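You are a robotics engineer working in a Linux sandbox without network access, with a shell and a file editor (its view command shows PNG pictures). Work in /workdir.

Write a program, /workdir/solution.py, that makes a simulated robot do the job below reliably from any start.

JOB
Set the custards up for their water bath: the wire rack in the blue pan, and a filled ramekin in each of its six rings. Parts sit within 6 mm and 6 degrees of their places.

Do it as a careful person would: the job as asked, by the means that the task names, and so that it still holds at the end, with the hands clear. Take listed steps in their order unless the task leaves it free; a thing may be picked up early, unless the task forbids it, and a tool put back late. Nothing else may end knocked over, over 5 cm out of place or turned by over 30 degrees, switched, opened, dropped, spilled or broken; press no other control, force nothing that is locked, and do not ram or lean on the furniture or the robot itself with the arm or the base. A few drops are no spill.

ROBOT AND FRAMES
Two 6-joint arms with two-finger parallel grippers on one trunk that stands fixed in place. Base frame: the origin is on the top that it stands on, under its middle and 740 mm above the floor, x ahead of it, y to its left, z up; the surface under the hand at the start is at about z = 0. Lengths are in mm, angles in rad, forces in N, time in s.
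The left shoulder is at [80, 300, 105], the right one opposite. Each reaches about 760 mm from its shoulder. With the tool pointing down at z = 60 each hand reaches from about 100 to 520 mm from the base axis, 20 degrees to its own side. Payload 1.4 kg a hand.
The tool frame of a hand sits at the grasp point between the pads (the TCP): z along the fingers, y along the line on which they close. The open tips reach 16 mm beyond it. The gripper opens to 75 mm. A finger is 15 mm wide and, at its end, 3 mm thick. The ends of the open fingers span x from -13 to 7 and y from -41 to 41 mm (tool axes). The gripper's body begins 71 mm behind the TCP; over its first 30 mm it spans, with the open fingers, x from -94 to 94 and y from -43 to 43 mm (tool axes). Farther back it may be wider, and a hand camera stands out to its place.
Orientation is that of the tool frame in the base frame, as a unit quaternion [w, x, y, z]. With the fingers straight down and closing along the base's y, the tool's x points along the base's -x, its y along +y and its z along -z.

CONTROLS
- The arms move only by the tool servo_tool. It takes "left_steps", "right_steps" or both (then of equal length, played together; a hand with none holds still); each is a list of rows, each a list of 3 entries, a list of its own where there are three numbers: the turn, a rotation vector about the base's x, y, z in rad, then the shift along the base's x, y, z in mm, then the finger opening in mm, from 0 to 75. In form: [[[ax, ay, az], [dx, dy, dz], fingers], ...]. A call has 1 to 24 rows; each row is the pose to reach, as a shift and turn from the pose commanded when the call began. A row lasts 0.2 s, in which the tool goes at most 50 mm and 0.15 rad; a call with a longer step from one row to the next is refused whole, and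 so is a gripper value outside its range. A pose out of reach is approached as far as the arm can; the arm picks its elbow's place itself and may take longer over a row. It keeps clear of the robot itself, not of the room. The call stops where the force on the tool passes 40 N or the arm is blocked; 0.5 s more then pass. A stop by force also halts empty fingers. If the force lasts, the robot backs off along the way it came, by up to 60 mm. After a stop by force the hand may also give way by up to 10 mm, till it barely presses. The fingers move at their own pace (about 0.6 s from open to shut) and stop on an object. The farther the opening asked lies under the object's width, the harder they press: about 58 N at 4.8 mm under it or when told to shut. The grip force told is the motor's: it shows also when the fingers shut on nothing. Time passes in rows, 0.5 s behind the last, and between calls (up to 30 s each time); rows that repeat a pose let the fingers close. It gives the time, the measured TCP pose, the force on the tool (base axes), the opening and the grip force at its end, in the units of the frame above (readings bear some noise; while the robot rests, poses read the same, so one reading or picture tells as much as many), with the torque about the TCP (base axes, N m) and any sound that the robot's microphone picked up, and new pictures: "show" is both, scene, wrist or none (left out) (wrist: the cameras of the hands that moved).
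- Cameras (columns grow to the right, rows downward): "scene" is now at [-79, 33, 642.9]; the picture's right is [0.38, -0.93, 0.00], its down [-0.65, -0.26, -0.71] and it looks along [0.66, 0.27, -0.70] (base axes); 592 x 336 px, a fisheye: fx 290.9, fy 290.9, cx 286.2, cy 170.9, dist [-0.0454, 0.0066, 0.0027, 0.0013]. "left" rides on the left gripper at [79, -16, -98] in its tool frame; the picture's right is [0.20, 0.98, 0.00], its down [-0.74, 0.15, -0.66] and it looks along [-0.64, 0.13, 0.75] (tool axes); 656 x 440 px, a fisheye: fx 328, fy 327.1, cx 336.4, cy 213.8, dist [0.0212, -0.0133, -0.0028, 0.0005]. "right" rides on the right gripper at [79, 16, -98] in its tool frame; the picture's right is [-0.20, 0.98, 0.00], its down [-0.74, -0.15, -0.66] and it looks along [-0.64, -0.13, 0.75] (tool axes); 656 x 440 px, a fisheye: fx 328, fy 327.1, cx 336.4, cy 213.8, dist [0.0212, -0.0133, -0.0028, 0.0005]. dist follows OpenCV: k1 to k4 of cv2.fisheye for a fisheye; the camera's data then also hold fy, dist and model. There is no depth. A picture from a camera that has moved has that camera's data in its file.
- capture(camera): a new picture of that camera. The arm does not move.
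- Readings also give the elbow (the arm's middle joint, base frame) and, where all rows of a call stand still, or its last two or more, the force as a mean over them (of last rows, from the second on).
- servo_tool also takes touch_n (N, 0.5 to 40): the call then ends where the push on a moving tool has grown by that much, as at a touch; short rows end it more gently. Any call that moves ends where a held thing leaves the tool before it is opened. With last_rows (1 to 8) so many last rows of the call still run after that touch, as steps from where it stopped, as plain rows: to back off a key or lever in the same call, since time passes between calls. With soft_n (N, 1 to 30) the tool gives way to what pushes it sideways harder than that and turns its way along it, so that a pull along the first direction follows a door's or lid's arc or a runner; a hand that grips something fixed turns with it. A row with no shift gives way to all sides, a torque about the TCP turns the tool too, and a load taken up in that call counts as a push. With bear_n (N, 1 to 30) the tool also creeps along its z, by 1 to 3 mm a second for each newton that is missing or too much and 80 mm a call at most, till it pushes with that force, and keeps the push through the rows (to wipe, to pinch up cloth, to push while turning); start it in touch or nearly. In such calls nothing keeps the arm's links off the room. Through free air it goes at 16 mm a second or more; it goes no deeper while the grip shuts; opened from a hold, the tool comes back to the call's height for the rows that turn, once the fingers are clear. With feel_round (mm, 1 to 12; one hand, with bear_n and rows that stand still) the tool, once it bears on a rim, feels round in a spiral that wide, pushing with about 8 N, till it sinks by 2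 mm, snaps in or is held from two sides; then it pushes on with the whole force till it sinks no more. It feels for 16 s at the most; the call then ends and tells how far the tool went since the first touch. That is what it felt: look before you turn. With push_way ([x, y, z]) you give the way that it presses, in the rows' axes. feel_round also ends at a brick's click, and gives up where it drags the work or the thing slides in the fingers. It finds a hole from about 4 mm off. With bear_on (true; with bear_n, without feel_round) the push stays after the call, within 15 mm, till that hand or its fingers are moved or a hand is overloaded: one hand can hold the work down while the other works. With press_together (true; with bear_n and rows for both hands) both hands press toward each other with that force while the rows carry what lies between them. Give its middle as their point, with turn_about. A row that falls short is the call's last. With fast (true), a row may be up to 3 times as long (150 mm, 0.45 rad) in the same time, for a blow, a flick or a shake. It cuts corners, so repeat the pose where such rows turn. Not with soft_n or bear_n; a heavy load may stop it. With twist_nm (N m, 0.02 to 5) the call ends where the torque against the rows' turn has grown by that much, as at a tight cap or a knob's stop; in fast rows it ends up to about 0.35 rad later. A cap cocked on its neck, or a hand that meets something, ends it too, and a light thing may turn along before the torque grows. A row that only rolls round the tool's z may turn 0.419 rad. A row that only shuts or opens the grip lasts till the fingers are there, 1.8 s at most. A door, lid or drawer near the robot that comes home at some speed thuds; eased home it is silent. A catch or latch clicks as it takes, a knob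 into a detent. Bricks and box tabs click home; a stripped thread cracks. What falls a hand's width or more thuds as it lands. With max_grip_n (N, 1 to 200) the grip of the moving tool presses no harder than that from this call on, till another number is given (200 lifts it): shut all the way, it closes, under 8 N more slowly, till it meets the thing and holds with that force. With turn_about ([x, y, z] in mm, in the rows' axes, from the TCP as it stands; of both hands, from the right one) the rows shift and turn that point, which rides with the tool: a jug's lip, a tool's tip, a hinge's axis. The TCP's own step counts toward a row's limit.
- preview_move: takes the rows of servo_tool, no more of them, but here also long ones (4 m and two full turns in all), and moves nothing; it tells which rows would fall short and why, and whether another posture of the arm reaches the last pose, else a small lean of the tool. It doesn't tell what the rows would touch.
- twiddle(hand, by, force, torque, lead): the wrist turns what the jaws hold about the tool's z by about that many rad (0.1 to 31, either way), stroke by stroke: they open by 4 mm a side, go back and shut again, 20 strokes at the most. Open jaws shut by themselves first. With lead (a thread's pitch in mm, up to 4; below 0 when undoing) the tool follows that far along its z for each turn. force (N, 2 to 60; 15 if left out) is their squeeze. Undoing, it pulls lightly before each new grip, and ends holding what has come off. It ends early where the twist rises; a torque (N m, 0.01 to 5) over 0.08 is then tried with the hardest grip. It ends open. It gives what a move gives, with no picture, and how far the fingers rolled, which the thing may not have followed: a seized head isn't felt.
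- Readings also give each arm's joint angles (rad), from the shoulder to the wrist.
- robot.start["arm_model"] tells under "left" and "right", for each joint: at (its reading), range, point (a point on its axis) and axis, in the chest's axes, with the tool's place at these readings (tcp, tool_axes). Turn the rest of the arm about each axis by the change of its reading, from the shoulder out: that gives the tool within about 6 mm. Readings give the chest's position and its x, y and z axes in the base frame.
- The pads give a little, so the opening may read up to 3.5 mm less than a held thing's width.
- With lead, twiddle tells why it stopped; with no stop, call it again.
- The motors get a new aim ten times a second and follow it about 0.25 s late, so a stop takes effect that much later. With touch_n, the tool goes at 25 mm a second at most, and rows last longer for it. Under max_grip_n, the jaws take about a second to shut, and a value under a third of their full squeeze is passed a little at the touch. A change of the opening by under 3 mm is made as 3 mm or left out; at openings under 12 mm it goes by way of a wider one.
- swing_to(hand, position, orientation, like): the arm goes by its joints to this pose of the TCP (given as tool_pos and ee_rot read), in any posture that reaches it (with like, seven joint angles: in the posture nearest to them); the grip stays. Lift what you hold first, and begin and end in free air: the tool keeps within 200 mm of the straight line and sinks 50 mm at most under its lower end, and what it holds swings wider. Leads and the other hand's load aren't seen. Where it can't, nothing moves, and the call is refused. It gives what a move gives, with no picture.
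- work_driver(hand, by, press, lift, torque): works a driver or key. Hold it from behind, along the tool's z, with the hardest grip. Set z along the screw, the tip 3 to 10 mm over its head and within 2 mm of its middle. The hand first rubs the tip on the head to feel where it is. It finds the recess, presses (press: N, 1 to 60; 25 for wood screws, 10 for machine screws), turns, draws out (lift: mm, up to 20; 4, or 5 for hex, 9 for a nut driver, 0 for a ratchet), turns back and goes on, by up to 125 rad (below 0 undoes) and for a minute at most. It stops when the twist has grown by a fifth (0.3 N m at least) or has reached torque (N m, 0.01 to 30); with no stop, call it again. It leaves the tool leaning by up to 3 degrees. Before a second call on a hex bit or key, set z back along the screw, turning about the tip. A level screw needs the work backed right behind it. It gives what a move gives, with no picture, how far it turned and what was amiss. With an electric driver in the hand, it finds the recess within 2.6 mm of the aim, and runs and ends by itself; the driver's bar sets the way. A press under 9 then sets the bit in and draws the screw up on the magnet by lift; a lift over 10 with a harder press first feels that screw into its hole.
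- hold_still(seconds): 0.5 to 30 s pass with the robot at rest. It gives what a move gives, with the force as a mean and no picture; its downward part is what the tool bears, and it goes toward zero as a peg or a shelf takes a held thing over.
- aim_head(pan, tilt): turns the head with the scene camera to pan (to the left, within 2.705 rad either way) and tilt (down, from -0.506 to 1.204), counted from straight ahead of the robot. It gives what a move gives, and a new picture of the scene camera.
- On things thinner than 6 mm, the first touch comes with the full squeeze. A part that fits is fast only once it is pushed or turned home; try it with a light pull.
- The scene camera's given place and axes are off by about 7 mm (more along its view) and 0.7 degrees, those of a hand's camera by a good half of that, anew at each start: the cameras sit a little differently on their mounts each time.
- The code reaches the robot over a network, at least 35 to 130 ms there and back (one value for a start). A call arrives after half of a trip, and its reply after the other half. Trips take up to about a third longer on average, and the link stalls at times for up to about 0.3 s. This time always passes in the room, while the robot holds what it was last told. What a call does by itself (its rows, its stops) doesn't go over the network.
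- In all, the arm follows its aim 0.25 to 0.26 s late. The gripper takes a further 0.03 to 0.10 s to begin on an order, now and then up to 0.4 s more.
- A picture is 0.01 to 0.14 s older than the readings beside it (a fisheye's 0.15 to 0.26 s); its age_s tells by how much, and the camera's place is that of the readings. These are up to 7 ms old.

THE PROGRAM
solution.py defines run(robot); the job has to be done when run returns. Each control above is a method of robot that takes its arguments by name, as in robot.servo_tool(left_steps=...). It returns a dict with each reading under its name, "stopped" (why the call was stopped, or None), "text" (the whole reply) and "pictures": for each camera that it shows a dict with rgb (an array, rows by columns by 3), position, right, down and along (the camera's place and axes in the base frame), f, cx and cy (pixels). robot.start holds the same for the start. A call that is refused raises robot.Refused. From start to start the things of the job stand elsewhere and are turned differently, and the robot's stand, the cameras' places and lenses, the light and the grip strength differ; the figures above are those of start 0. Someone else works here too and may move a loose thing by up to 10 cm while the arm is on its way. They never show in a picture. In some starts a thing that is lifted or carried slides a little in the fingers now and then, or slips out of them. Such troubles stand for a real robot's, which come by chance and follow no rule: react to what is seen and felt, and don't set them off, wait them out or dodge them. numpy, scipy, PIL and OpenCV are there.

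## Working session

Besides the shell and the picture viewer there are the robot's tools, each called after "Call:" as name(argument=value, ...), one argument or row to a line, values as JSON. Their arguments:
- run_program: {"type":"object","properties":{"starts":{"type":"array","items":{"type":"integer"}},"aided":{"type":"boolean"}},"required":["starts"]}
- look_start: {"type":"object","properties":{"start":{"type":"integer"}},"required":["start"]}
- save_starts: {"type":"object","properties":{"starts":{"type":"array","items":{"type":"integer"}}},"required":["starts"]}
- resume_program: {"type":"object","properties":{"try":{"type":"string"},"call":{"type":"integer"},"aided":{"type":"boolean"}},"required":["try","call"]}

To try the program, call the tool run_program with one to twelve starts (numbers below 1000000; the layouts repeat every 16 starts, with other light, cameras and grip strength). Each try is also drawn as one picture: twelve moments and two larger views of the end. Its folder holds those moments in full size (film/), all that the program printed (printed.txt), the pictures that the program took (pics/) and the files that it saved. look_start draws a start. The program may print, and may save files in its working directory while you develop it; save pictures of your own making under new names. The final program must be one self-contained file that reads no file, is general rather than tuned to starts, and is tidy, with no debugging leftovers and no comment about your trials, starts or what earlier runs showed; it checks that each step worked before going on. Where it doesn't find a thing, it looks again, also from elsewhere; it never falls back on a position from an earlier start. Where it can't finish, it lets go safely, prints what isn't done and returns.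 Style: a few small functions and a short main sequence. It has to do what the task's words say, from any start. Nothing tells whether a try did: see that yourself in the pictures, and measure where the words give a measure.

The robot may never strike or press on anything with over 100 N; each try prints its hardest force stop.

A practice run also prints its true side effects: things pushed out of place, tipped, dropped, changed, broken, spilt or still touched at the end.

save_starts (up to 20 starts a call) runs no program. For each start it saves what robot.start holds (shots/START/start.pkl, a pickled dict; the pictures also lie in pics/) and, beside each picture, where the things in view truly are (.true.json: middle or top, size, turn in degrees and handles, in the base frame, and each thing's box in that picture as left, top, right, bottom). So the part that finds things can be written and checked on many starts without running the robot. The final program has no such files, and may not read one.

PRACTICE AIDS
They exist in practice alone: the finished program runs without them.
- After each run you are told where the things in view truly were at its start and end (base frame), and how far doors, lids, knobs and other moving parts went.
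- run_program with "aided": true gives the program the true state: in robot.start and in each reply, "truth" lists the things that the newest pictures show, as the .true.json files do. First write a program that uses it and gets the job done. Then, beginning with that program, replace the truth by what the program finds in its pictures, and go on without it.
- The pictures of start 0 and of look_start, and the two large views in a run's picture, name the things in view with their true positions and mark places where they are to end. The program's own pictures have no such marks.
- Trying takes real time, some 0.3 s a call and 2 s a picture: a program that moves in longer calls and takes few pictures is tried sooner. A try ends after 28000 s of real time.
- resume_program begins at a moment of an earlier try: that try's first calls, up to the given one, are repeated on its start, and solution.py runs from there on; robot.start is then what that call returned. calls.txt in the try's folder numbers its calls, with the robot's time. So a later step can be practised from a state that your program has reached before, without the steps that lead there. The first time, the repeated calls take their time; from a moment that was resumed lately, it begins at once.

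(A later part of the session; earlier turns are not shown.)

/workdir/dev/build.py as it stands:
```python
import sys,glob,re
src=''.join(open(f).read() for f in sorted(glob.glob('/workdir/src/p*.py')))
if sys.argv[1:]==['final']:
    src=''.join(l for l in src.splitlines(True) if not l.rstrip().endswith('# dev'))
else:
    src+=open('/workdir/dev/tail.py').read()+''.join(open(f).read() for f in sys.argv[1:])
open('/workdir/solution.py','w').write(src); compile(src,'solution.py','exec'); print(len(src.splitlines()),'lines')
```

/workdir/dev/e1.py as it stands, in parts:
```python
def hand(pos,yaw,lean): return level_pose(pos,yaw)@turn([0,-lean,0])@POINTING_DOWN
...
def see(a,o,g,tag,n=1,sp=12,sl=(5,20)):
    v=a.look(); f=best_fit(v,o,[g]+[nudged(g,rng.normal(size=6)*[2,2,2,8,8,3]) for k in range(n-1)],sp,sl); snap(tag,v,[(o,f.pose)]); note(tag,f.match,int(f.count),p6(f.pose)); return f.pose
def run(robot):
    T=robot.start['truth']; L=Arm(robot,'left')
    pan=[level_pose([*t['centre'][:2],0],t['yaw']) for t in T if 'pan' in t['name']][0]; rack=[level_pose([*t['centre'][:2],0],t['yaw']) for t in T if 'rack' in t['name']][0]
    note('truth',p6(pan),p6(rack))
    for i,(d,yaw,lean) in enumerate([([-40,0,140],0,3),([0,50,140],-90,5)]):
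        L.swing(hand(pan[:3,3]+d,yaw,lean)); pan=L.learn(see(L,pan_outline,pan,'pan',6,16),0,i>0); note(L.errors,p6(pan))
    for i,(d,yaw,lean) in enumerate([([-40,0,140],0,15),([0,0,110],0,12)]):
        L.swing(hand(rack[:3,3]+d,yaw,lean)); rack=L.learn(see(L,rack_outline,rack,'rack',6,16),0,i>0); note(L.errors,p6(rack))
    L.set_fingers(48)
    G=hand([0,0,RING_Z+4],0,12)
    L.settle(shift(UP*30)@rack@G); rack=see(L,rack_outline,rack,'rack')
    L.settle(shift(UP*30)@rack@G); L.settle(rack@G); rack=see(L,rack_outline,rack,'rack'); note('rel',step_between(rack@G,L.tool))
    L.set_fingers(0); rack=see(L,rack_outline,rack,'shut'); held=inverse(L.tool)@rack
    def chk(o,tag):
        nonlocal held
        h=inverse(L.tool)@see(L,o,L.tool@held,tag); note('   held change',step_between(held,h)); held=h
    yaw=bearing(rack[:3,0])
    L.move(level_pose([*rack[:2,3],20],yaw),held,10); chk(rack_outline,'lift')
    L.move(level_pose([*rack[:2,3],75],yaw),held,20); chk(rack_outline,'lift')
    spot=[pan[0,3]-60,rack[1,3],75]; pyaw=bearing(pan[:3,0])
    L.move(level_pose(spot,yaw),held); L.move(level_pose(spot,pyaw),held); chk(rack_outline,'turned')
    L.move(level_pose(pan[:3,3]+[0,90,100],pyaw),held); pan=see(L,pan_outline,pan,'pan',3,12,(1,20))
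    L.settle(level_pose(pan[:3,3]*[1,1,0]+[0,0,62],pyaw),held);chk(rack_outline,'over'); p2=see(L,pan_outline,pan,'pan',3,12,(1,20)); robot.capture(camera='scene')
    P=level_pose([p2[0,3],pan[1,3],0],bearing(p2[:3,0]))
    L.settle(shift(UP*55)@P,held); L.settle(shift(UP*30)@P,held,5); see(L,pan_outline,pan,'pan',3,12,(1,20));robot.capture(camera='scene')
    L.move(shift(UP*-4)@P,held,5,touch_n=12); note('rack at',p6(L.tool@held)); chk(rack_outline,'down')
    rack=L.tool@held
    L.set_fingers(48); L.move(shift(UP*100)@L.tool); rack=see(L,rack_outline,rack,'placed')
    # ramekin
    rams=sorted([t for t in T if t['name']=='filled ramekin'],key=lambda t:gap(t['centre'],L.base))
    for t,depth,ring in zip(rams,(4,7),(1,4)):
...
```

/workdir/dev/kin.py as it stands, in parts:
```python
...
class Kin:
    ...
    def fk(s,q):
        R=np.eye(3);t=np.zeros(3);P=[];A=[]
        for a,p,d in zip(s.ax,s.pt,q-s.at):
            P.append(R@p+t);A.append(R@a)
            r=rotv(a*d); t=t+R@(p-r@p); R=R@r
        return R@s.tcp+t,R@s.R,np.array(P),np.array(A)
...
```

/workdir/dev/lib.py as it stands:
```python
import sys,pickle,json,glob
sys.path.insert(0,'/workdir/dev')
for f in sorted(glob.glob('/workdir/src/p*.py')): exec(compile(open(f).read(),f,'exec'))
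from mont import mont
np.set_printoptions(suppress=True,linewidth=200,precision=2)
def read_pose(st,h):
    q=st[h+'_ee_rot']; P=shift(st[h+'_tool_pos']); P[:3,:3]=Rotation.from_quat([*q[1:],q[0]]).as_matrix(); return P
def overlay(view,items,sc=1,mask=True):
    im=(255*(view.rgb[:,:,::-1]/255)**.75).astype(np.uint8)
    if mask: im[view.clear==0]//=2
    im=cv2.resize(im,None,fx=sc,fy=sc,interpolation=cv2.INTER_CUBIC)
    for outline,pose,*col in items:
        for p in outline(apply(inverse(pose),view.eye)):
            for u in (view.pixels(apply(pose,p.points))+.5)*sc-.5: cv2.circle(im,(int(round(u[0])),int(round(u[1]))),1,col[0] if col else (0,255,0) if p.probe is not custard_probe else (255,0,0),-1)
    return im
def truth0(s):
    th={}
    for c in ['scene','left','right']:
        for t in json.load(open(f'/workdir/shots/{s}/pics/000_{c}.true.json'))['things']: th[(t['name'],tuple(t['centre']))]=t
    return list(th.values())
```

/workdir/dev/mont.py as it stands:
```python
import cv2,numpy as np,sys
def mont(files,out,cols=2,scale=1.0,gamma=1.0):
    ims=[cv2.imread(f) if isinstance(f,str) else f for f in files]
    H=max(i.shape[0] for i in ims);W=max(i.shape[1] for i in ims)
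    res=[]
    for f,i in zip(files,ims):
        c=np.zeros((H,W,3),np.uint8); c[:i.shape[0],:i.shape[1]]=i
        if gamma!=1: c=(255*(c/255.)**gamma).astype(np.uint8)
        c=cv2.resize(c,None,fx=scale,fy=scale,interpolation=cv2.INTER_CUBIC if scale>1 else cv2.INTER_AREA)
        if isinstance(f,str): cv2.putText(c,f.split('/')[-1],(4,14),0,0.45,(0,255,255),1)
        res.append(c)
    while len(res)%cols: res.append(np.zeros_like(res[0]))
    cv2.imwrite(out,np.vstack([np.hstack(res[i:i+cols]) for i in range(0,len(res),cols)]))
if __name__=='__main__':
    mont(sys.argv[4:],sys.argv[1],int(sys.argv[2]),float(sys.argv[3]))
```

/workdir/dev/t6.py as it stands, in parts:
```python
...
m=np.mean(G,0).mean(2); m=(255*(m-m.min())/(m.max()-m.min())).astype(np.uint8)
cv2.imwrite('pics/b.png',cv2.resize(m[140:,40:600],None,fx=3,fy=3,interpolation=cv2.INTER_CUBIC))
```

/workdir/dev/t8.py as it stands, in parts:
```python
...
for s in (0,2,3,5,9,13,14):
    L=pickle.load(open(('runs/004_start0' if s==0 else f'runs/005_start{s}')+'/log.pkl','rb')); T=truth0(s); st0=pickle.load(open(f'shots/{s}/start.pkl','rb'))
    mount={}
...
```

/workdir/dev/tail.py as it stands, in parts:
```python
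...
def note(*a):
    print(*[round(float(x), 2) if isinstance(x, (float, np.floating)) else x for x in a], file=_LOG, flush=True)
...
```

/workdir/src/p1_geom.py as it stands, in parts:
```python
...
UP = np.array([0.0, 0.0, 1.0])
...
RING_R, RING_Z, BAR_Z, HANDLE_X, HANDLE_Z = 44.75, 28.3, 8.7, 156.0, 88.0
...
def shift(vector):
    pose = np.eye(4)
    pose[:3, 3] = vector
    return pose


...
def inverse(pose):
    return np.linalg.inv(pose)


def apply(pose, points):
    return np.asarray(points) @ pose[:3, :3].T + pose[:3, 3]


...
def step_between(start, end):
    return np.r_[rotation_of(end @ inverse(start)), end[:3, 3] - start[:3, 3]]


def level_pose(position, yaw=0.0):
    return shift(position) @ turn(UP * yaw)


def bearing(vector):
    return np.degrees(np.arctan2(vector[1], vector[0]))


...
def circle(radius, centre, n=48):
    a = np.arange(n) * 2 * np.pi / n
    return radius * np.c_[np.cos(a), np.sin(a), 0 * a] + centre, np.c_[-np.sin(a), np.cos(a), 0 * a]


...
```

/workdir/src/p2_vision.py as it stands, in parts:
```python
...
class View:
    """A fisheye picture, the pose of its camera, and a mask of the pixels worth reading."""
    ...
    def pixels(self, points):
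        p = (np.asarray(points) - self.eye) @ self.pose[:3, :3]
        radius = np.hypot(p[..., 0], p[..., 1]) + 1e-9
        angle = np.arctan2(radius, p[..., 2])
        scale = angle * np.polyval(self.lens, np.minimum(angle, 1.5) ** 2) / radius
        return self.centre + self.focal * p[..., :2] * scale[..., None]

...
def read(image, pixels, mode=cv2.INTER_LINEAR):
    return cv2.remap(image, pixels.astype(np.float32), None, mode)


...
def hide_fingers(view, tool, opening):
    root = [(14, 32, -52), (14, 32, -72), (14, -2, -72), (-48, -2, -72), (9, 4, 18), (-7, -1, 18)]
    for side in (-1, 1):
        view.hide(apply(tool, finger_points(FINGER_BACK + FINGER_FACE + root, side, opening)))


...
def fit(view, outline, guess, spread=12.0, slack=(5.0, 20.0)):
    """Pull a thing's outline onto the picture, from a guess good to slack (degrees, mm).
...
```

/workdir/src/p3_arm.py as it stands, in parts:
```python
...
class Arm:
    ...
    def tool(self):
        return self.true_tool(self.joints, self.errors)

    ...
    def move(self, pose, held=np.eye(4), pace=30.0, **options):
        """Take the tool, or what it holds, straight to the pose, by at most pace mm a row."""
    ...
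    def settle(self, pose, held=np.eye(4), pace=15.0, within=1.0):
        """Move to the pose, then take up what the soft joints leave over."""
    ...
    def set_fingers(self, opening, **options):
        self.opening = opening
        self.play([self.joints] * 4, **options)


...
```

View /workdir/pics/a.png

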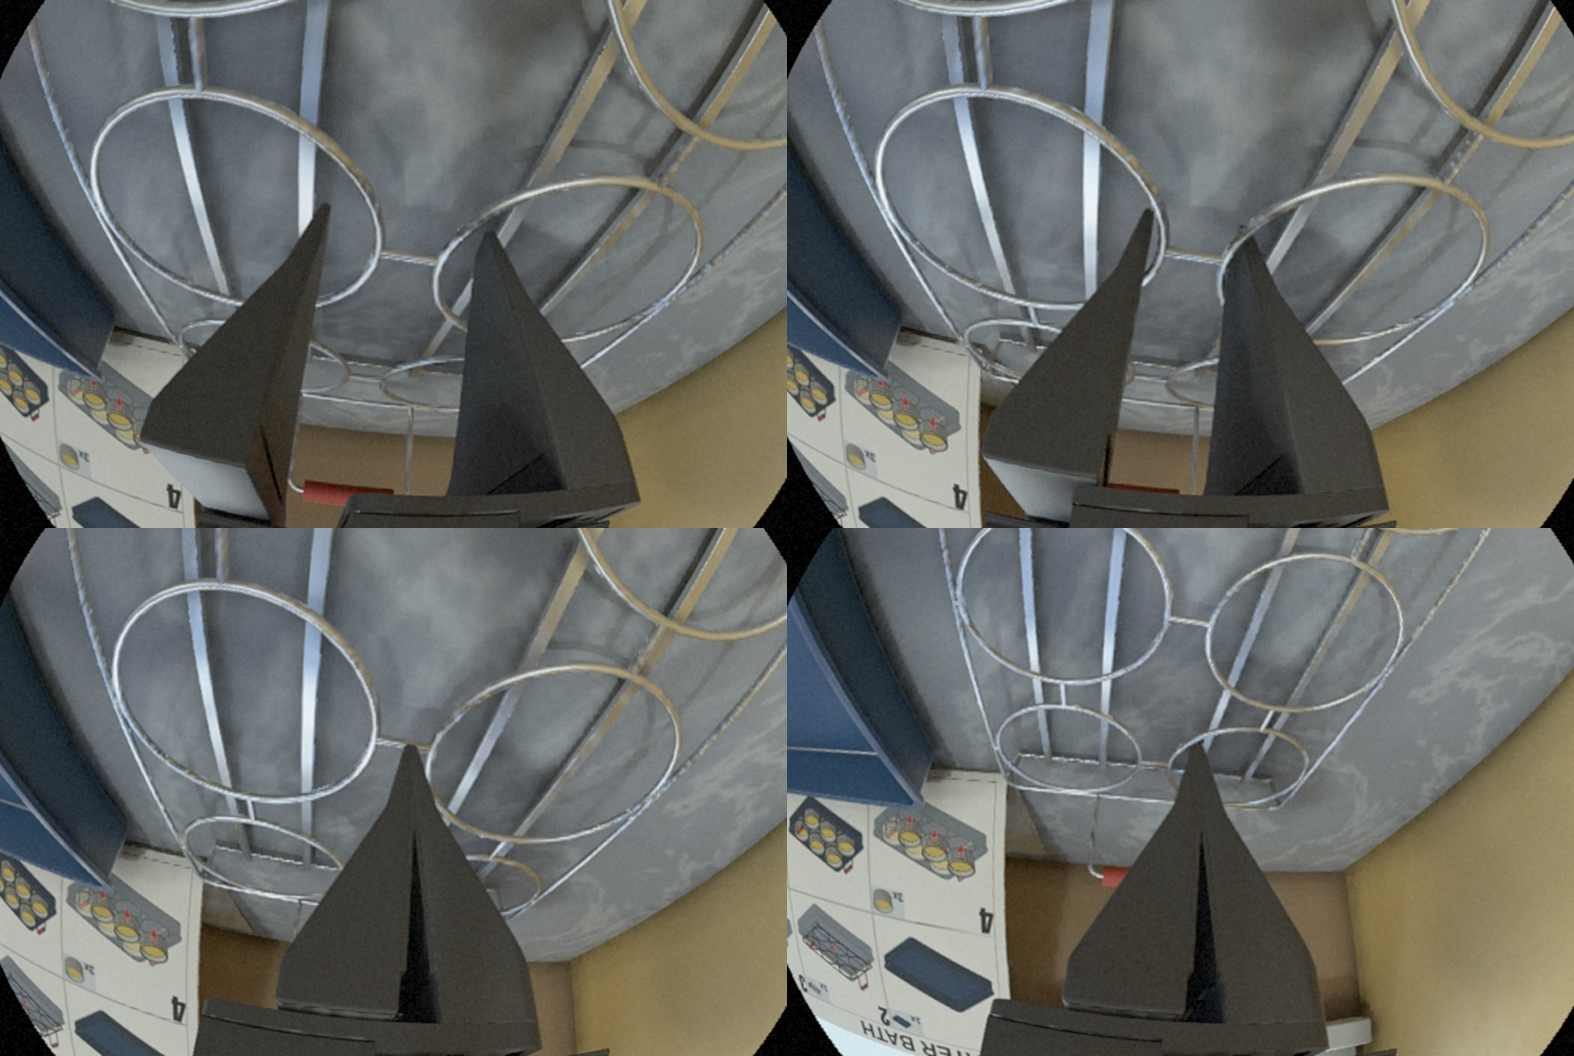

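```bash
cd /workdir; python3 - <<'E'
s=open('dev/e1.py').read()
head=s[:s.index("    L.set_fingers(48)")]
open('dev/e2.py','w').write(head+'''
    def chk(o,tag):
        nonlocal held
        h=inverse(L.tool)@see(L,o,L.tool@held,tag); note('   held change',step_between(held,h)); held=h
    for dx,zt,lean in [(1.5,4,12),(0,-4,12),(-4,0,12),(-8,-4,12),(-2,-8,12)]:
        note('VARIANT',dx,zt,lean)
        L.set_fingers(48)
        G=hand([0,0,RING_Z],0,lean)@shift([-dx,0,-zt])   # wire at tool (dx, 0, zt)
        L.move(shift(UP*30)@rack@G); rack=see(L,rack_outline,rack,'rack',3)
        L.settle(shift(UP*30)@rack@G,within=2); L.settle(rack@G,within=2); rack=see(L,rack_outline,rack,'rack'); note('rel',step_between(rack@G,L.tool))
        L.set_fingers(0); rack=see(L,rack_outline,rack,'shut'); held=inverse(L.tool)@rack
        yaw=bearing(rack[:3,0])
        if L.move(level_pose([*rack[:2,3],25],yaw),held,5):
            chk(rack_outline,'lift'); robot.hold_still(seconds=5); chk(rack_outline,'lift')
            L.move(level_pose([*rack[:2,3],-4],yaw),held,5)
        L.set_fingers(48); L.move(shift(UP*30)@L.tool)
''')
E
python3 dev/build.py dev/e2.py
```

```text
532 lines
```

Call:
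run_program(
  starts=[0,2],
  aided=true,
)

```text
start 0: the program ran to its end; ended at 137 s after 89 calls; force stops 0; side effects: none; picture: runs/007_start0/film.png
truly, at the start (base frame, mm): enamel pan middle [395.0, 216.0, 25.0], turned -91.0 degrees; wire rack middle [358.0, 568.0, 47.0], turned -3.0 degrees; filled ramekin middle [194.0, -211.0, 31.0], turned -54.0 degrees; filled ramekin middle [355.0, -171.0, 34.0], turned -76.0 degrees; filled ramekin middle [472.0, -189.0, 34.0], turned -53.0 degrees; filled ramekin middle [174.0, 28.0, 24.0], turned -96.0 degrees; filled ramekin middle [373.0, -53.0, 34.0], turned -7.0 degrees; filled ramekin middle [491.0, -72.0, 34.0], turned 16.0 degrees; ramekin board middle [364.0, -112.0, 5.0], turned -99.0 degrees; bath leaflet middle [623.0, 230.0, 133.0], turned -90.0 degrees
truly, at the end (base frame, mm): enamel pan middle [395.0, 216.0, 25.0], turned -91.0 degrees; wire rack middle [358.0, 564.0, 47.0], turned -3.0 degrees; filled ramekin middle [194.0, -211.0, 31.0], turned -54.0 degrees; filled ramekin middle [355.0, -171.0, 34.0], turned -76.0 degrees; filled ramekin middle [472.0, -189.0, 34.0], turned -53.0 degrees; filled ramekin middle [174.0, 28.0, 24.0], turned -96.0 degrees; filled ramekin middle [373.0, -53.0, 34.0], turned -7.0 degrees; filled ramekin middle [491.0, -72.0, 34.0], turned 16.0 degrees; ramekin board middle [364.0, -112.0, 5.0], turned -99.0 degrees; bath leaflet middle [623.0, 230.0, 133.0], turned -90.0 degrees

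start 2: the program ran to its end; ended at 140 s after 92 calls; force stops 0; side effects: none; picture: runs/007_start2/film.png
truly, at the start (base frame, mm): enamel pan middle [369.0, 240.0, 25.0], turned -88.0 degrees; wire rack middle [353.0, 549.0, 47.0], turned 0.0 degrees; filled ramekin middle [165.0, -206.0, 30.0], turned 12.0 degrees; filled ramekin middle [326.0, -152.0, 34.0], turned -75.0 degrees; filled ramekin middle [468.0, -247.0, 30.0], turned 55.0 degrees; filled ramekin middle [188.0, 108.0, 24.0], turned -96.0 degrees; filled ramekin middle [344.0, -35.0, 34.0], turned -6.0 degrees; filled ramekin middle [528.0, -106.0, 30.0], turned -141.0 degrees; bath leaflet middle [630.0, 223.0, 133.0], turned -89.0 degrees; ramekin board middle [335.0, -93.0, 5.0], turned -98.0 degrees
truly, at the end (base frame, mm): enamel pan middle [369.0, 240.0, 25.0], turned -88.0 degrees; wire rack middle [356.0, 539.0, 47.0], turned -1.0 degrees; filled ramekin middle [165.0, -206.0, 30.0], turned 12.0 degrees; filled ramekin middle [326.0, -152.0, 34.0], turned -75.0 degrees; filled ramekin middle [468.0, -247.0, 30.0], turned 55.0 degrees; filled ramekin middle [188.0, 108.0, 24.0], turned -96.0 degrees; filled ramekin middle [344.0, -35.0, 34.0], turned -6.0 degrees; filled ramekin middle [528.0, -106.0, 30.0], turned -141.0 degrees; ramekin board middle [335.0, -93.0, 5.0], turned -98.0 degrees; bath leaflet middle [630.0, 223.0, 133.0], turned -89.0 degrees
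```

```bash
cd /workdir; for d in runs/007*; do echo $d; grep -E "VARIANT|rel |held|lift 0|shut 0|w [0-9.]+ [45][0-9]" $d/log.txt | cut -c1-190; done
```

```text
runs/007_start0
VARIANT 1.5 4 12
rel [-0.1 -0.2 -0.3 -0.3 -1.3  0.6]
    l t 24.0 n 4 at [363.  566.6  29.7] miss [ 0.   0.2  0.3 -0.2  0.3 -1.2] F [2.4, 1.4, 1.6] w 26.4 58.0   
shut 0.91 189 [362.7 566.9  -2.2   0.2  -0.   -5.4]
    l t 26.7 n 9 at [358.6 563.3  43.9] miss [ -1.4   1.7  -0.   -4.5  -3.4 -13.2] F [0.2, -1.4, -3.8] w 24.6 58.3   
lift 0.91 193 [360.6 562.8   9.6   0.6   0.5  -5.7]
   held change [-0.9 -0.9  0.4 -2.7  0.4  2.9]
lift 0.88 185 [360.5 563.    9.8   0.7   0.6  -5.7]
   held change [ 0.1  0.1  0.   0.1  0.2 -0.2]
    l t 34.9 n 7 at [361.8 566.7  33.8] miss [ 0.1 -0.1 -0.4  1.6 -0.1  3.7] F [-0.6, 0.8, -3.1] w 24.6 57.8   
VARIANT 0 -4 12
rel [-0.1 -0.1  0.1 -1.6  0.3  0.3]
    l t 48.0 n 4 at [364.6 565.5  21.1] miss [-0.2  0.3 -0.1  0.1 -1.  -1.7] F [-2.4, -0.3, -0.2] w 28.4 58.1   
shut 0.91 182 [365.3 565.8  -2.4   0.2   0.   -5.9]
    l t 50.7 n 9 at [359.6 562.9  35.2] miss [ -0.9   1.8   0.1  -5.   -2.7 -13.3] F [-1.1, -0.2, -4.0] w 27.9 57.8   
lift 0.91 176 [362.9 562.5   9.6  -3.3   1.   -5.7]
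   held change [-0.3 -5.1 -0.  -2.9  0.   2.6]
lift 0.9 175 [363.  562.5   9.5  -3.5   1.   -5.7]
   held change [-0.1 -0.1 -0.  -0.1  0.   0.1]
    l t 59.4 n 10 at [362.8 564.9  25.3] miss [-0.3 -0.5  0.2 -0.6 -0.8  3.4] F [-2.5, -0.6, -3.5] w 27.5 58.5   
VARIANT -4 0 12
rel [-0.   0.5  0.6 -2.3  0.3 -2.2]
    l t 75.2 n 4 at [359.7 565.9  25. ] miss [ 0.1 -0.3 -0.2  0.5  0.4  1.5] F [-2.6, -1.8, -0.4] w 26.2 57.4   
shut 0.94 197 [365.5 565.8  -1.5   0.1  -0.1  -5.8]
    l t 77.9 n 9 at [356.9 563.4  40.5] miss [ -0.9   1.4   0.1  -2.9  -2.7 -11. ] F [-1.5, -0.3, -4.9] w 26.2 58.6   
lift 0.88 184 [361.9 562.8  13.8   1.7   1.   -5.8]
   held change [ 0.1  0.2 -0.   0.1 -0.   0.1]
lift 0.89 186 [361.9 562.7  13.7   1.7   1.   -5.8]
   held change [-0.   0.1  0.   0.  -0.   0. ]
    l t 86.3 n 9 at [360.7 565.1  25.3] miss [-0.2 -0.1  0.   1.1 -0.8  2.7] F [1.7, 1.2, -2.8] w 26.0 57.7   
VARIANT -8 -4 12
rel [ 0.  -0.3  0.1  0.9  0.3  0.2]
    l t 99.4 n 4 at [359.2 566.7  20.2] miss [-0.1  0.1 -0.1 -0.3 -0.4 -0.4] F [-1.6, -1.8, 0.9] w 26.4 57.8   
shut 0.92 184 [365.5 566.5  -1.8   0.2  -0.2  -5.6]
    l t 102.0 n 9 at [353.8 562.1  33.8] miss [ -1.3   2.   -0.   -5.4  -4.8 -13.2] F [-1.1, -0.8, -6.0] w 26.4 58.3   
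lift 0.88 177 [359.2 561.3  11.8   2.1   1.6  -5.8]
   held change [ 0.4  0.   0.1  0.3 -0.  -0.2]
lift 0.89 181 [359.1 561.2  11.7   2.1   1.7  -5.8]
   held change [ 0.1  0.1  0.   0.  -0.1  0.1]
    l t 110.6 n 9 at [357.8 567.7  20.5] miss [-0.3  0.3 -0.  -1.6  1.1  2.6] F [-0.3, 1.0, -2.3] w 26.4 58.0   
VARIANT -2 -8 12
rel [ 0.1  0.1  0.2  0.8 -1.   1.4]
    l t 122.2 n 4 at [365.4 565.9  18.1] miss [ 0.2  0.1 -0.1  0.8  0.5 -0.6] F [1.3, 1.2, 2.9] w 29.7 58.2   
shut 0.87 167 [365.1 566.5  -1.9   0.1  -0.1  -5.8]
    l t 124.9 n 9 at [360.4 561.3  30.9] miss [ -1.4   1.7  -0.   -5.1  -4.8 -14.2] F [-1.7, -0.6, -4.6] w 29.3 57.6   
lift 0.92 171 [362.5 560.9   8.7  -2.7   1.5  -5.7]
   held change [-0.3 -4.4 -0.  -2.5 -0.1  2.7]
lift 0.88 163 [362.5 561.    8.8  -2.8   1.5  -5.7]
   held change [ 0.1 -0.1  0.  -0.1  0.1 -0.1]
    l t 133.5 n 9 at [362.1 564.6  22. ] miss [-0.5 -0.3 -0.  -2.  -1.4  3.8] F [-1.8, -1.5, -4.1] w 28.8 58.0   
runs/007_start2
VARIANT 1.5 4 12
rel [ 0.3 -0.1 -0.5 -0.7 -0.9  1.1]
    l t 22.4 n 4 at [355.4 545.4  31.9] miss [ 0.1  0.3 -0.1 -1.2 -0.  -0.1] F [0.9, 1.5, 2.3] w 25.6 54.9   
shut 0.88 182 [356.4 545.6  -1.7   0.3   0.2  -0.8]
    l t 25.0 n 9 at [351.3 542.1  43.9] miss [ -1.2   1.7   0.1  -4.2  -3.4 -15. ] F [-1.6, -0.9, -4.9] w 24.8 55.0   
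lift 0.88 184 [353.  541.9   9.2   1.1   1.   -1.3]
   held change [-0.1 -0.6  0.7 -1.4  0.3  1.3]
lift 0.87 183 [353.1 541.9   9.2   1.1   0.9  -1.3]
   held change [-0.   0.  -0.  -0.  -0.   0.1]
    l t 33.3 n 8 at [352.4 543.7  33. ] miss [-0.4  0.2 -0.2 -1.5 -1.4  2.3] F [1.6, 1.6, -1.4] w 24.7 54.8   
VARIANT 0 -4 12
rel [-0.2  0.1 -0.1 -1.3  0.1 -1.4]
    l t 46.5 n 4 at [355.5 542.3  20.5] miss [-0.1  0.   0.1  0.1 -1.1 -1. ] F [-0.5, 0.0, 1.2] w 29.1 54.6   
shut 0.85 169 [355.7 542.8  -1.9   0.2   0.   -1.1]
    l t 49.1 n 9 at [349.8 539.7  33.5] miss [ -1.3   2.   -0.   -5.8  -2.8 -14.3] F [-0.2, 0.0, -5.4] w 26.1 53.0   
lift 0.85 172 [354.8 539.7   8.    1.    0.9  -1.2]
   held change [-0.5 -1.   0.1 -4.9  0.2  3.9]
lift 0.84 170 [354.8 539.7   8.    1.    0.9  -1.2]
   held change [ 0.  0.  0.  0.  0. -0.]
    l t 57.4 n 7 at [350.7 542.5  24.4] miss [ 0.  -0.1  0.   0.6  0.1  3. ] F [-2.1, -1.4, -3.9] w 26.1 52.0   
VARIANT -4 0 12
rel [-0.1  0.1 -0.1 -1.7 -0.  -0.7]
    l t 76.0 n 4 at [351.6 541.6  25.2] miss [-0.  -0.   0.1  0.5 -0.7 -0. ] F [-1.6, -2.5, 0.6] w 25.9 55.2   
shut 0.85 177 [357.  541.9  -1.8   0.3   0.   -1.3]
    l t 78.6 n 9 at [348.7 540.2  42.4] miss [-1.2  1.4  0.2 -2.9 -1.5 -9.8] F [-0.1, -0.9, -4.7] w 25.5 55.2   
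lift 0.87 184 [351.  540.1  14.6   5.4   0.8  -1.2]
   held change [-0.3  4.   0.1  2.7  0.1  0.4]
lift 0.85 179 [350.9 540.1  14.5   5.6   0.8  -1.3]
   held change [ 0.   0.1  0.   0.1 -0.   0. ]
    l t 87.9 n 13 at [351.9 539.5  26.2] miss [ 0.1  0.2 -0.1 -0.1 -2.2  2.7] F [3.2, 3.0, 0.0] w 25.2 54.7   
VARIANT -8 -4 12
rel [ 0.1  0.   0.3  0.2 -1.3  0.8]
    l t 103.8 n 4 at [349.  538.4  20.8] miss [-0.1  0.  -0.1 -0.4  0.3 -0.7] F [1.2, 1.0, 1.2] w 26.5 54.8   
shut 0.9 183 [355.8 538.7  -1.8   0.3   0.1  -0.9]
    l t 106.5 n 9 at [342.9 533.8  31.8] miss [ -1.7   2.2   0.1  -6.3  -4.8 -16.2] F [0.4, 0.2, -6.0] w 26.5 55.0   
lift 0.87 176 [348.9 533.5   8.9   2.1   1.7  -0.9]
   held change [ 0.  -0.1 -0.  -0.1  0.   0. ]
lift 0.88 179 [348.9 533.4   8.9   2.2   1.7  -0.9]
   held change [-0.   0.   0.   0.  -0.1  0. ]
    l t 115.0 n 9 at [349.4 538.8  21.3] miss [ 0.1 -0.2 -0.1  0.5  0.5  2.7] F [3.1, 2.5, -3.1] w 26.5 54.3   
VARIANT -2 -8 12
rel [-0.2  0.2 -0.1  0.3 -1.   0.7]
    l t 126.5 n 4 at [355.8 537.7  17.5] miss [ 0.1  0.1  0.1 -0.9 -0.4 -1.8] F [-1.4, -0.6, 1.0] w 29.6 54.9   
shut 0.84 168 [356.1 538.3  -1.9   0.1   0.   -1.1]
    l t 129.2 n 9 at [350.1 533.7  30. ] miss [ -1.2   2.3  -0.1  -5.9  -4.2 -14.8] F [-0.6, -0.3, -4.8] w 26.4 55.1   
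lift 0.83 169 [355.8 533.8   7.3   0.9   0.8  -1.1]
   held change [-0.4 -1.3  0.1 -5.6  0.2  4.2]
lift 0.83 169 [355.8 533.9   7.3   0.9   0.8  -1.1]
   held change [-0.  0. -0.  0.  0. -0.]
    l t 137.2 n 7 at [353.6 536.8  23.8] miss [-0.  -0.5 -0.   3.7 -1.   5.2] F [0.9, 1.7, -3.1] w 26.3 55.9   
```

```bash
cd /workdir; python3 - <<'E'
exec(open('/workdir/dev/lib.py').read())
ims=[]
for i in (0,1,13,14):
    t=pickle.load(open(f'runs/006_start0/v{i:03d}.pkl','rb')); im=cv2.imdecode(t[1],1)[:,:,::-1]
    ims.append((255*(im/255)**.7).astype(np.uint8))
mont(ims,'pics/a.png',2,1.3)
E
```

```text
(no output)
```

View /workdir/pics/a.png

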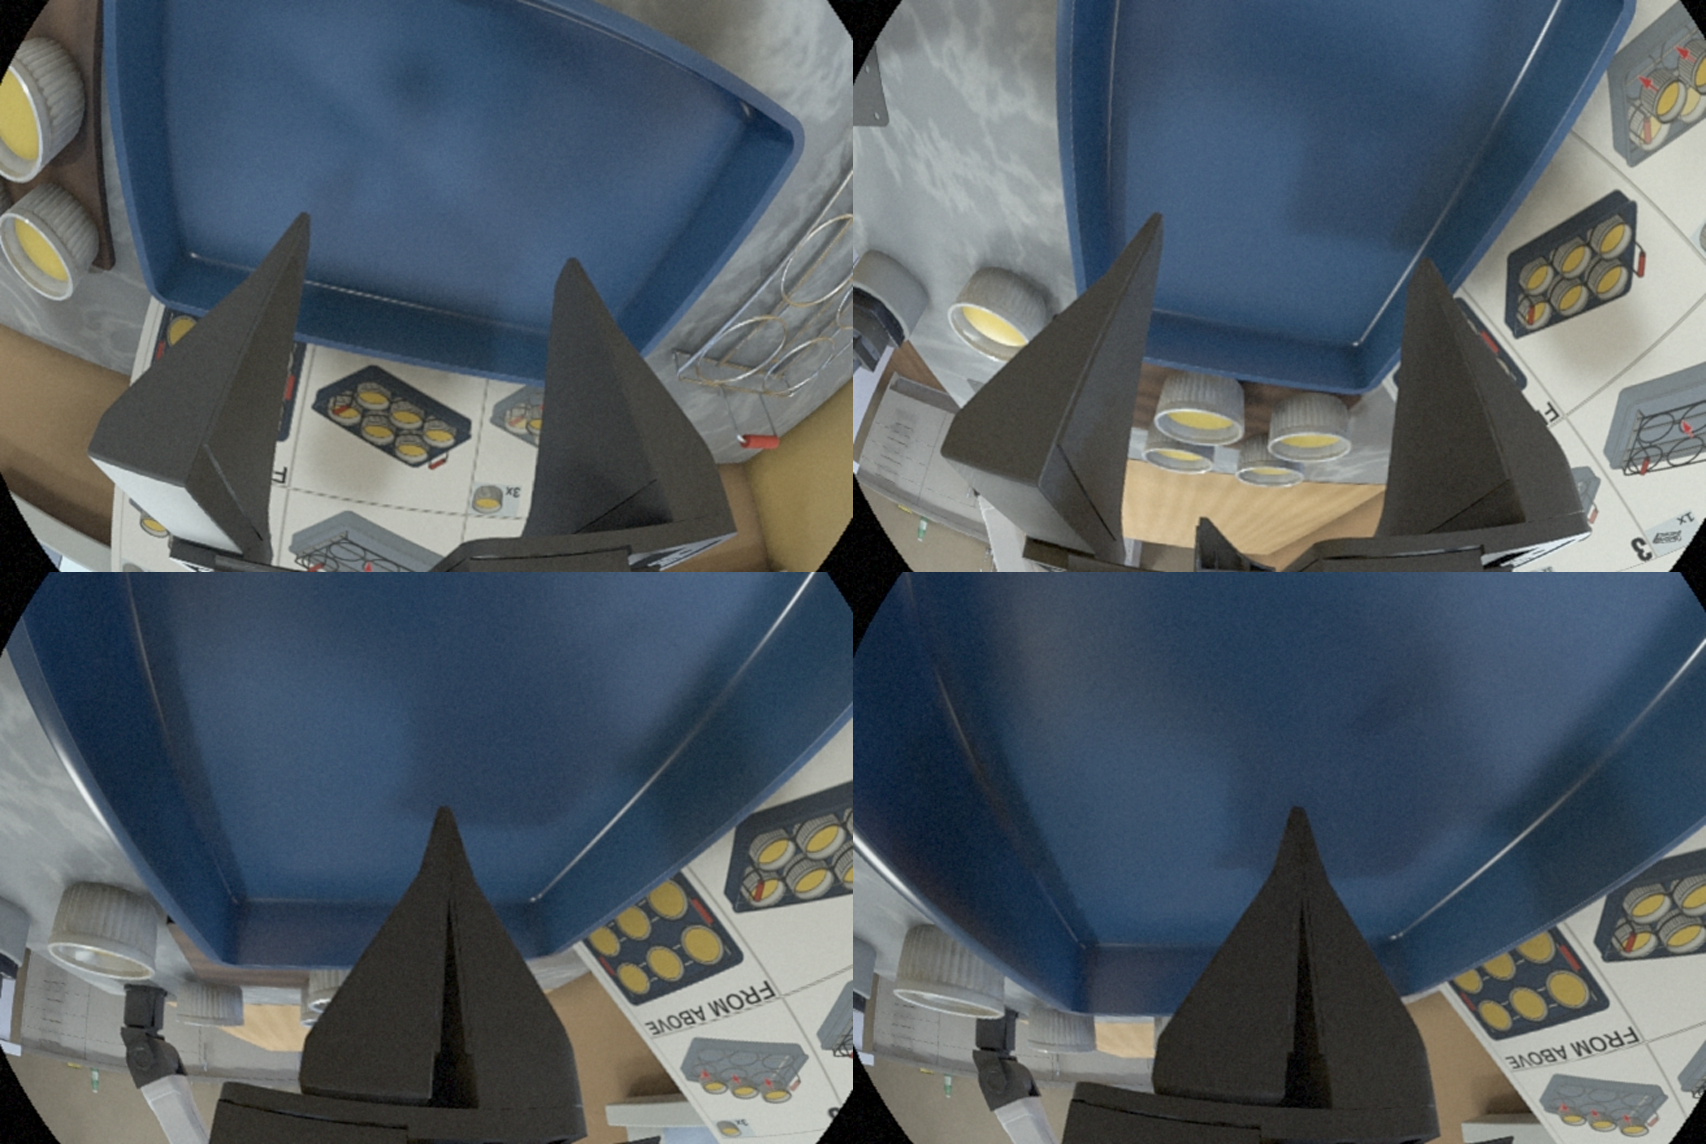

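```bash
cd /workdir; cat > dev/t10.py <<'E'
exec(open('/workdir/dev/lib.py').read())
from kin import Kin
OBS=pickle.load(open('dev/obs.pkl','rb'))
J=[0,1,3,4,5,6]
def P4(p,R):
    T=shift(p); T[:3,:3]=R; return T
DATA=[];ims=[]
for s,(obs,mount) in OBS.items():
    st0=pickle.load(open(f'shots/{s}/start.pkl','rb')); h='left'
    K=Kin(st0['arm_model'][h],np.array(st0['chest position']))
    O=[o for o in obs if o[1]==h and o[4][1]>.7 and o[4][2]>60 and o[0]!='pan']
    def corr(x,st):
        q=np.array(st[h+'_joint angles'])[J]; A=P4(*K.fk(q)[:2]); B=P4(*K.fk(q+np.radians(x[:6]))[:2]); return shift(x[6:9])@B@inverse(A)
    def res(x):
        r=[]
        for tag,c,st,t,f,vp,_ in O:
            W=corr(x,st)@f[0]
            if tag=='ram': e=np.r_[W[:2,2]*57.3*(t['tilt']==0),0,apply(W,[0,0,-24.5])-t['centre']-[0,0,.5]]
            else: e=step_between(level_pose([*t['centre'][:2],0],t['yaw']),W)
            r.append(e/[.7,.7,.7,2,2,2])
        return np.r_[np.concatenate(r),x[:6]/3,x[6:]/10]
    x=least_squares(res,np.zeros(9),loss='soft_l1').x
    e=res(x)[:-9].reshape(-1,6)*[.7,.7,.7,2,2,2]
    print(s,len(O),x.round(1),'z resid',[(o[0],round(a[5],1)) for o,a in zip(O,e)])
    if not any(o[0]=='rack' for o in O): continue
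    for tag,c,st,t,f,vp,pic in obs:
        if tag!='pan': continue
        C=corr(x,st); v=View(pic,C@vp); hide_fingers(v,C@read_pose(st,h),75); DATA.append((s,v,level_pose([*t['centre'][:2],0],t['yaw'])))
for X,Y,H in[(168,113,50),(170,115,50),(171,116,50),(172,117,50),(171,116,51),(168,113,53)]:
    PAN_X,PAN_Y,PAN_H=X,Y,H; E=[]
    for s,v,g in DATA:
        f=fit(v,pan_outline,g,14,(.7,20))
        if f.count>80: E.append(np.r_[step_between(g,f.pose),f.match])
    print(X,Y,H,len(E),np.median(E,0),np.std(E,0))
s,v,g=DATA[1]; xs,ys=np.meshgrid(np.arange(-190,190,.25),np.arange(130,-130,-.25))
im=read(v.rgb[:,:,::-1].copy(),v.pixels(apply(g,np.dstack([xs,ys,0*xs+50])))); im=(255*(im/255)**.7).astype(np.uint8)
for a in (160,165,170):
    for sg in(-1,1): im[500:540,int((sg*a+190)*4)]=(0,255,255); im[int((130-sg*(a-55))*4),740:780]=(0,255,255)
cv2.imwrite('pics/a.png',im)
E
OMP_NUM_THREADS=1 python3 dev/t10.py
```

```text
0 7 [-1.1 -0.2 -0.   0.4 -2.7  1.4  3.7  1.8 -1.9] z resid [('rack', np.float64(-0.4)), ('rack', np.float64(-0.2)), ('rack', np.float64(-0.4)), ('rack', np.float64(0.5)), ('rack', np.float64(0.2)), ('rack', np.float64(-0.0)), ('rack', np.float64(0.5))]
2 10 [ 0.2 -0.1  0.1  0.8 -0.3  1.1  4.3  1.1 -0.3] z resid [('rack', np.float64(-0.0)), ('rack', np.float64(-0.1)), ('rack', np.float64(0.4)), ('rack', np.float64(-0.0)), ('rack', np.float64(-0.1)), ('ram', np.float64(-1.5)), ('ram', np.float64(-0.3)), ('ram', np.float64(-1.3)), ('ram', np.float64(7.7)), ('ram', np.float64(0.6))]
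3 11 [ 0.4 -0.8  0.5  4.2 -0.4  2.4 18.3  5.3 -4.8] z resid [('rack', np.float64(-0.7)), ('rack', np.float64(0.5)), ('rack', np.float64(0.4)), ('rack', np.float64(0.5)), ('rack', np.float64(0.3)), ('ram', np.float64(-1.3)), ('ram', np.float64(-0.4)), ('ram', np.float64(0.1)), ('ram', np.float64(-0.4)), ('ram', np.float64(0.3)), ('ram', np.float64(0.5))]
5 10 [ 0.3 -0.3  0.7  1.4  1.2 -2.4  8.  -4.3 -1.1] z resid [('rack', np.float64(0.9)), ('rack', np.float64(0.9)), ('rack', np.float64(1.1)), ('rack', np.float64(1.3)), ('rack', np.float64(1.2)), ('ram', np.float64(-1.3)), ('ram', np.float64(-0.7)), ('ram', np.float64(-2.4)), ('ram', np.float64(-0.5)), ('ram', np.float64(-1.1))]
9 5 [ 0.2 -0.3  1.8  4.2  1.7  0.1 19.6 -0.1  3.6] z resid [('ram', np.float64(-0.5)), ('ram', np.float64(0.5)), ('ram', np.float64(-0.7)), ('ram', np.float64(0.0)), ('ram', np.float64(0.5))]
13 11 [ 0.2  1.6 -3.  -0.8 -0.7  1.4 -9.7  1.2 -2.7] z resid [('rack', np.float64(-4.0)), ('rack', np.float64(-3.9)), ('rack', np.float64(-3.6)), ('rack', np.float64(-3.5)), ('rack', np.float64(-3.6)), ('ram', np.float64(2.5)), ('ram', np.float64(0.8)), ('ram', np.float64(2.9)), ('ram', np.float64(2.9)), ('ram', np.float64(3.0)), ('ram', np.float64(2.8))]
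14 9 [ 0.1 -0.2  0.4  1.5  0.5 -1.3  7.2 -2.6 -1.1] z resid [('rack', np.float64(-0.6)), ('rack', np.float64(-0.2)), ('rack', np.float64(-0.1)), ('rack', np.float64(-0.2)), ('rack', np.float64(-0.3)), ('ram', np.float64(1.2)), ('ram', np.float64(0.6)), ('ram', np.float64(-0.4)), ('ram', np.float64(0.2))]
168 113 50 39 [ 0.07  0.1  -0.01  0.05  0.74  3.73  1.  ] [0.38 0.33 0.47 3.85 5.4  3.92 0.02]
170 115 50 39 [ 0.04  0.14  0.01 -0.23  0.47  2.01  1.  ] [0.47 0.31 0.43 3.78 3.88 3.73 0.02]
171 116 50 39 [ 0.02  0.11 -0.   -0.23  0.81  1.12  1.  ] [0.47 0.29 0.41 3.61 3.48 3.74 0.02]
172 117 50 39 [ 0.06  0.1   0.   -0.36 -0.61 -0.23  1.  ] [0.47 0.3  0.41 3.55 3.02 3.47 0.02]
171 116 51 39 [ 0.02  0.09 -0.   -0.23  0.8   0.14  1.  ] [0.47 0.29 0.41 3.61 3.5  3.74 0.02]
168 113 53 39 [ 0.07  0.08 -0.01 -0.42  0.67  1.03  1.  ] [0.52 0.33 0.45 3.99 4.87 3.85 0.02]
```

View /workdir/pics/a.png

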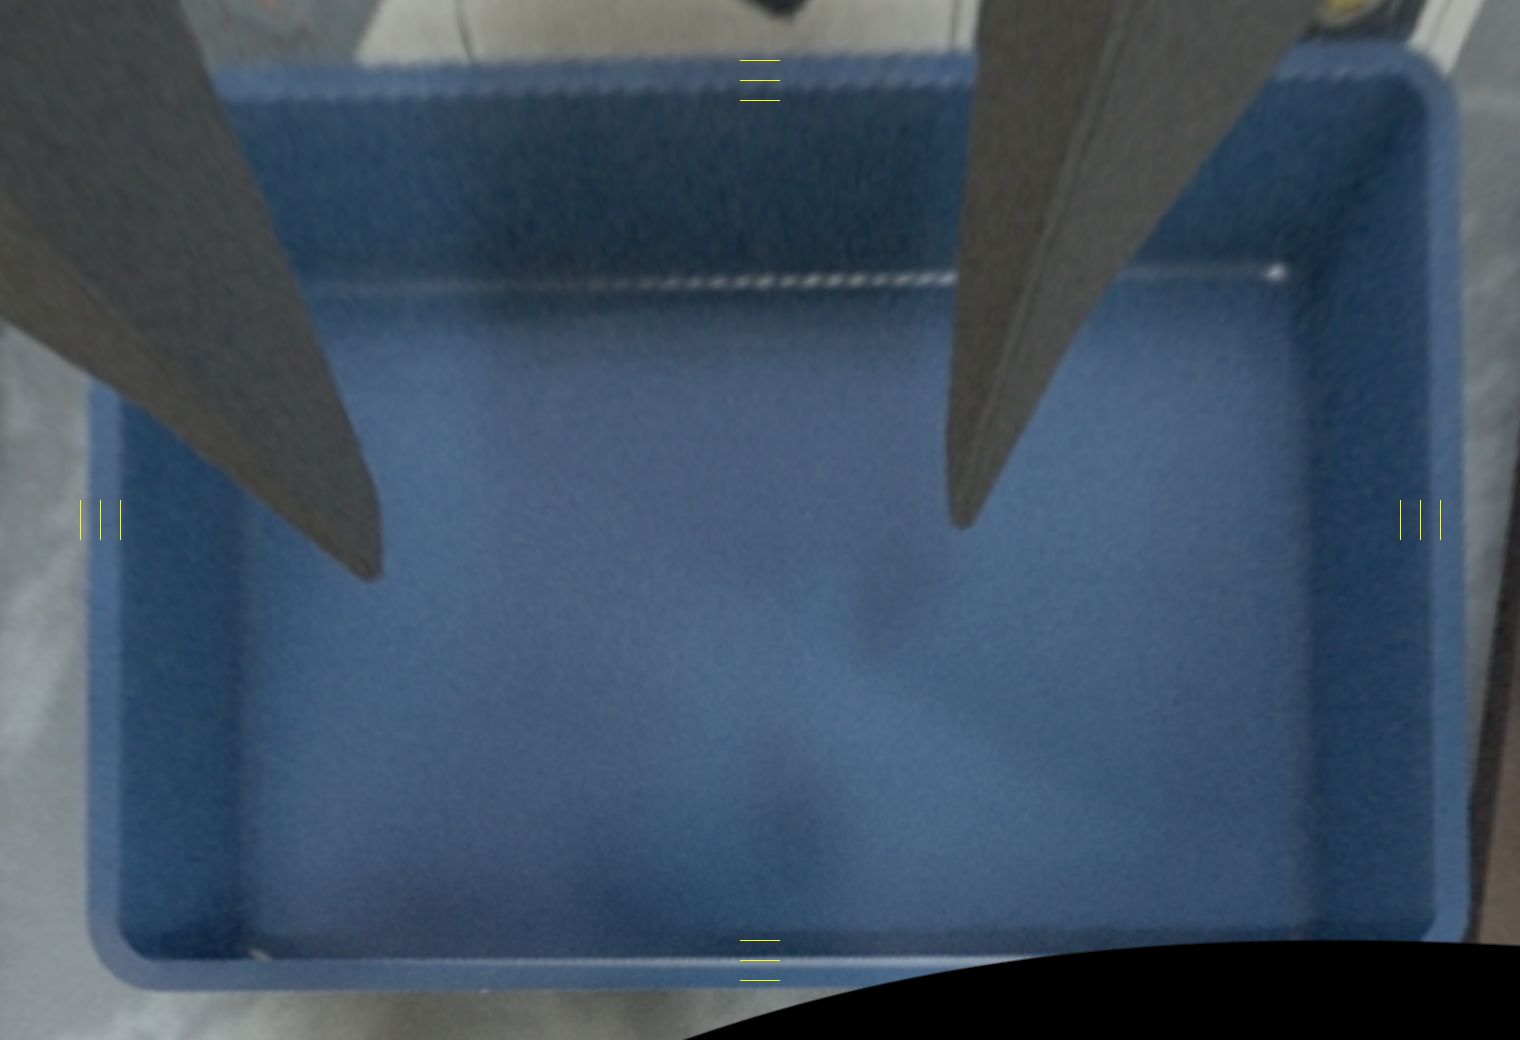

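```bash
cd /workdir; cat > dev/t11.py <<'E'
exec(open('/workdir/dev/lib.py').read())
OBS=pickle.load(open('dev/obs.pkl','rb'))
R=sorted([(o[4][1],s,i) for s,(obs,m) in OBS.items() for i,o in enumerate(obs) if o[0]=='ram' and not(s==13 and o[1]=='right')])
print(len(R),[round(float(r[0]),2) for r in R])
ims=[]
for m,s,i in R[:9]:
    o=OBS[s][0][i]; v=View(o[6],o[5]); im=(255*(v.rgb[:,:,::-1]/255)**.8).astype(np.uint8); u=v.pixels(o[4][0][:3,3]).astype(int); cv2.circle(im,tuple(u),3,(0,0,255),-1); cv2.putText(im,f'{s} {m:.2f}',(4,14),0,.5,(0,255,255),1); ims.append(im)
mont(ims,'pics/a.png',3,.8)
ims=[]
for s in (0,2,3,5,9,14):
    L=pickle.load(open(('runs/004_start0' if s==0 else f'runs/005_start{s}')+'/log.pkl','rb'))
    p=[r['pictures']['scene'] for tag,c,r,st in L if c=='scene']
    if p: ims.append(p[-1]['rgb'][:,:,::-1])
mont(ims,'pics/b.png',3,.9)
E
OMP_NUM_THREADS=1 python3 dev/t11.py
```

```text
134 [0.59, 0.6, 0.64, 0.65, 0.65, 0.66, 0.69, 0.69, 0.7, 0.71, 0.73, 0.74, 0.74, 0.74, 0.76, 0.76, 0.77, 0.78, 0.78, 0.78, 0.79, 0.82, 0.83, 0.83, 0.84, 0.84, 0.89, 0.91, 0.92, 0.93, 0.93, 0.93, 0.94, 0.94, 0.95, 0.95, 0.96, 0.96, 0.97, 0.98, 0.98, 0.98, 0.99, 0.99, 0.99, 0.99, 0.99, 0.99, 0.99, 0.99, 0.99, 0.99, 0.99, 0.99, 0.99, 0.99, 0.99, 0.99, 1.0, 1.0, 1.0, 1.0, 1.0, 1.0, 1.0, 1.0, 1.0, 1.0, 1.0, 1.0, 1.0, 1.0, 1.0, 1.0, 1.0, 1.0, 1.0, 1.0, 1.0, 1.0, 1.0, 1.0, 1.0, 1.0, 1.0, 1.0, 1.0, 1.0, 1.0, 1.0, 1.0, 1.0, 1.0, 1.0, 1.0, 1.0, 1.0, 1.0, 1.0, 1.0, 1.0, 1.0, 1.0, 1.0, 1.0, 1.0, 1.0, 1.0, 1.0, 1.0, 1.0, 1.0, 1.0, 1.0, 1.0, 1.0, 1.0, 1.0, 1.0, 1.0, 1.0, 1.0, 1.0, 1.0, 1.0, 1.0, 1.0, 1.0, 1.0, 1.0, 1.0, 1.0, 1.0, 1.0]
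```

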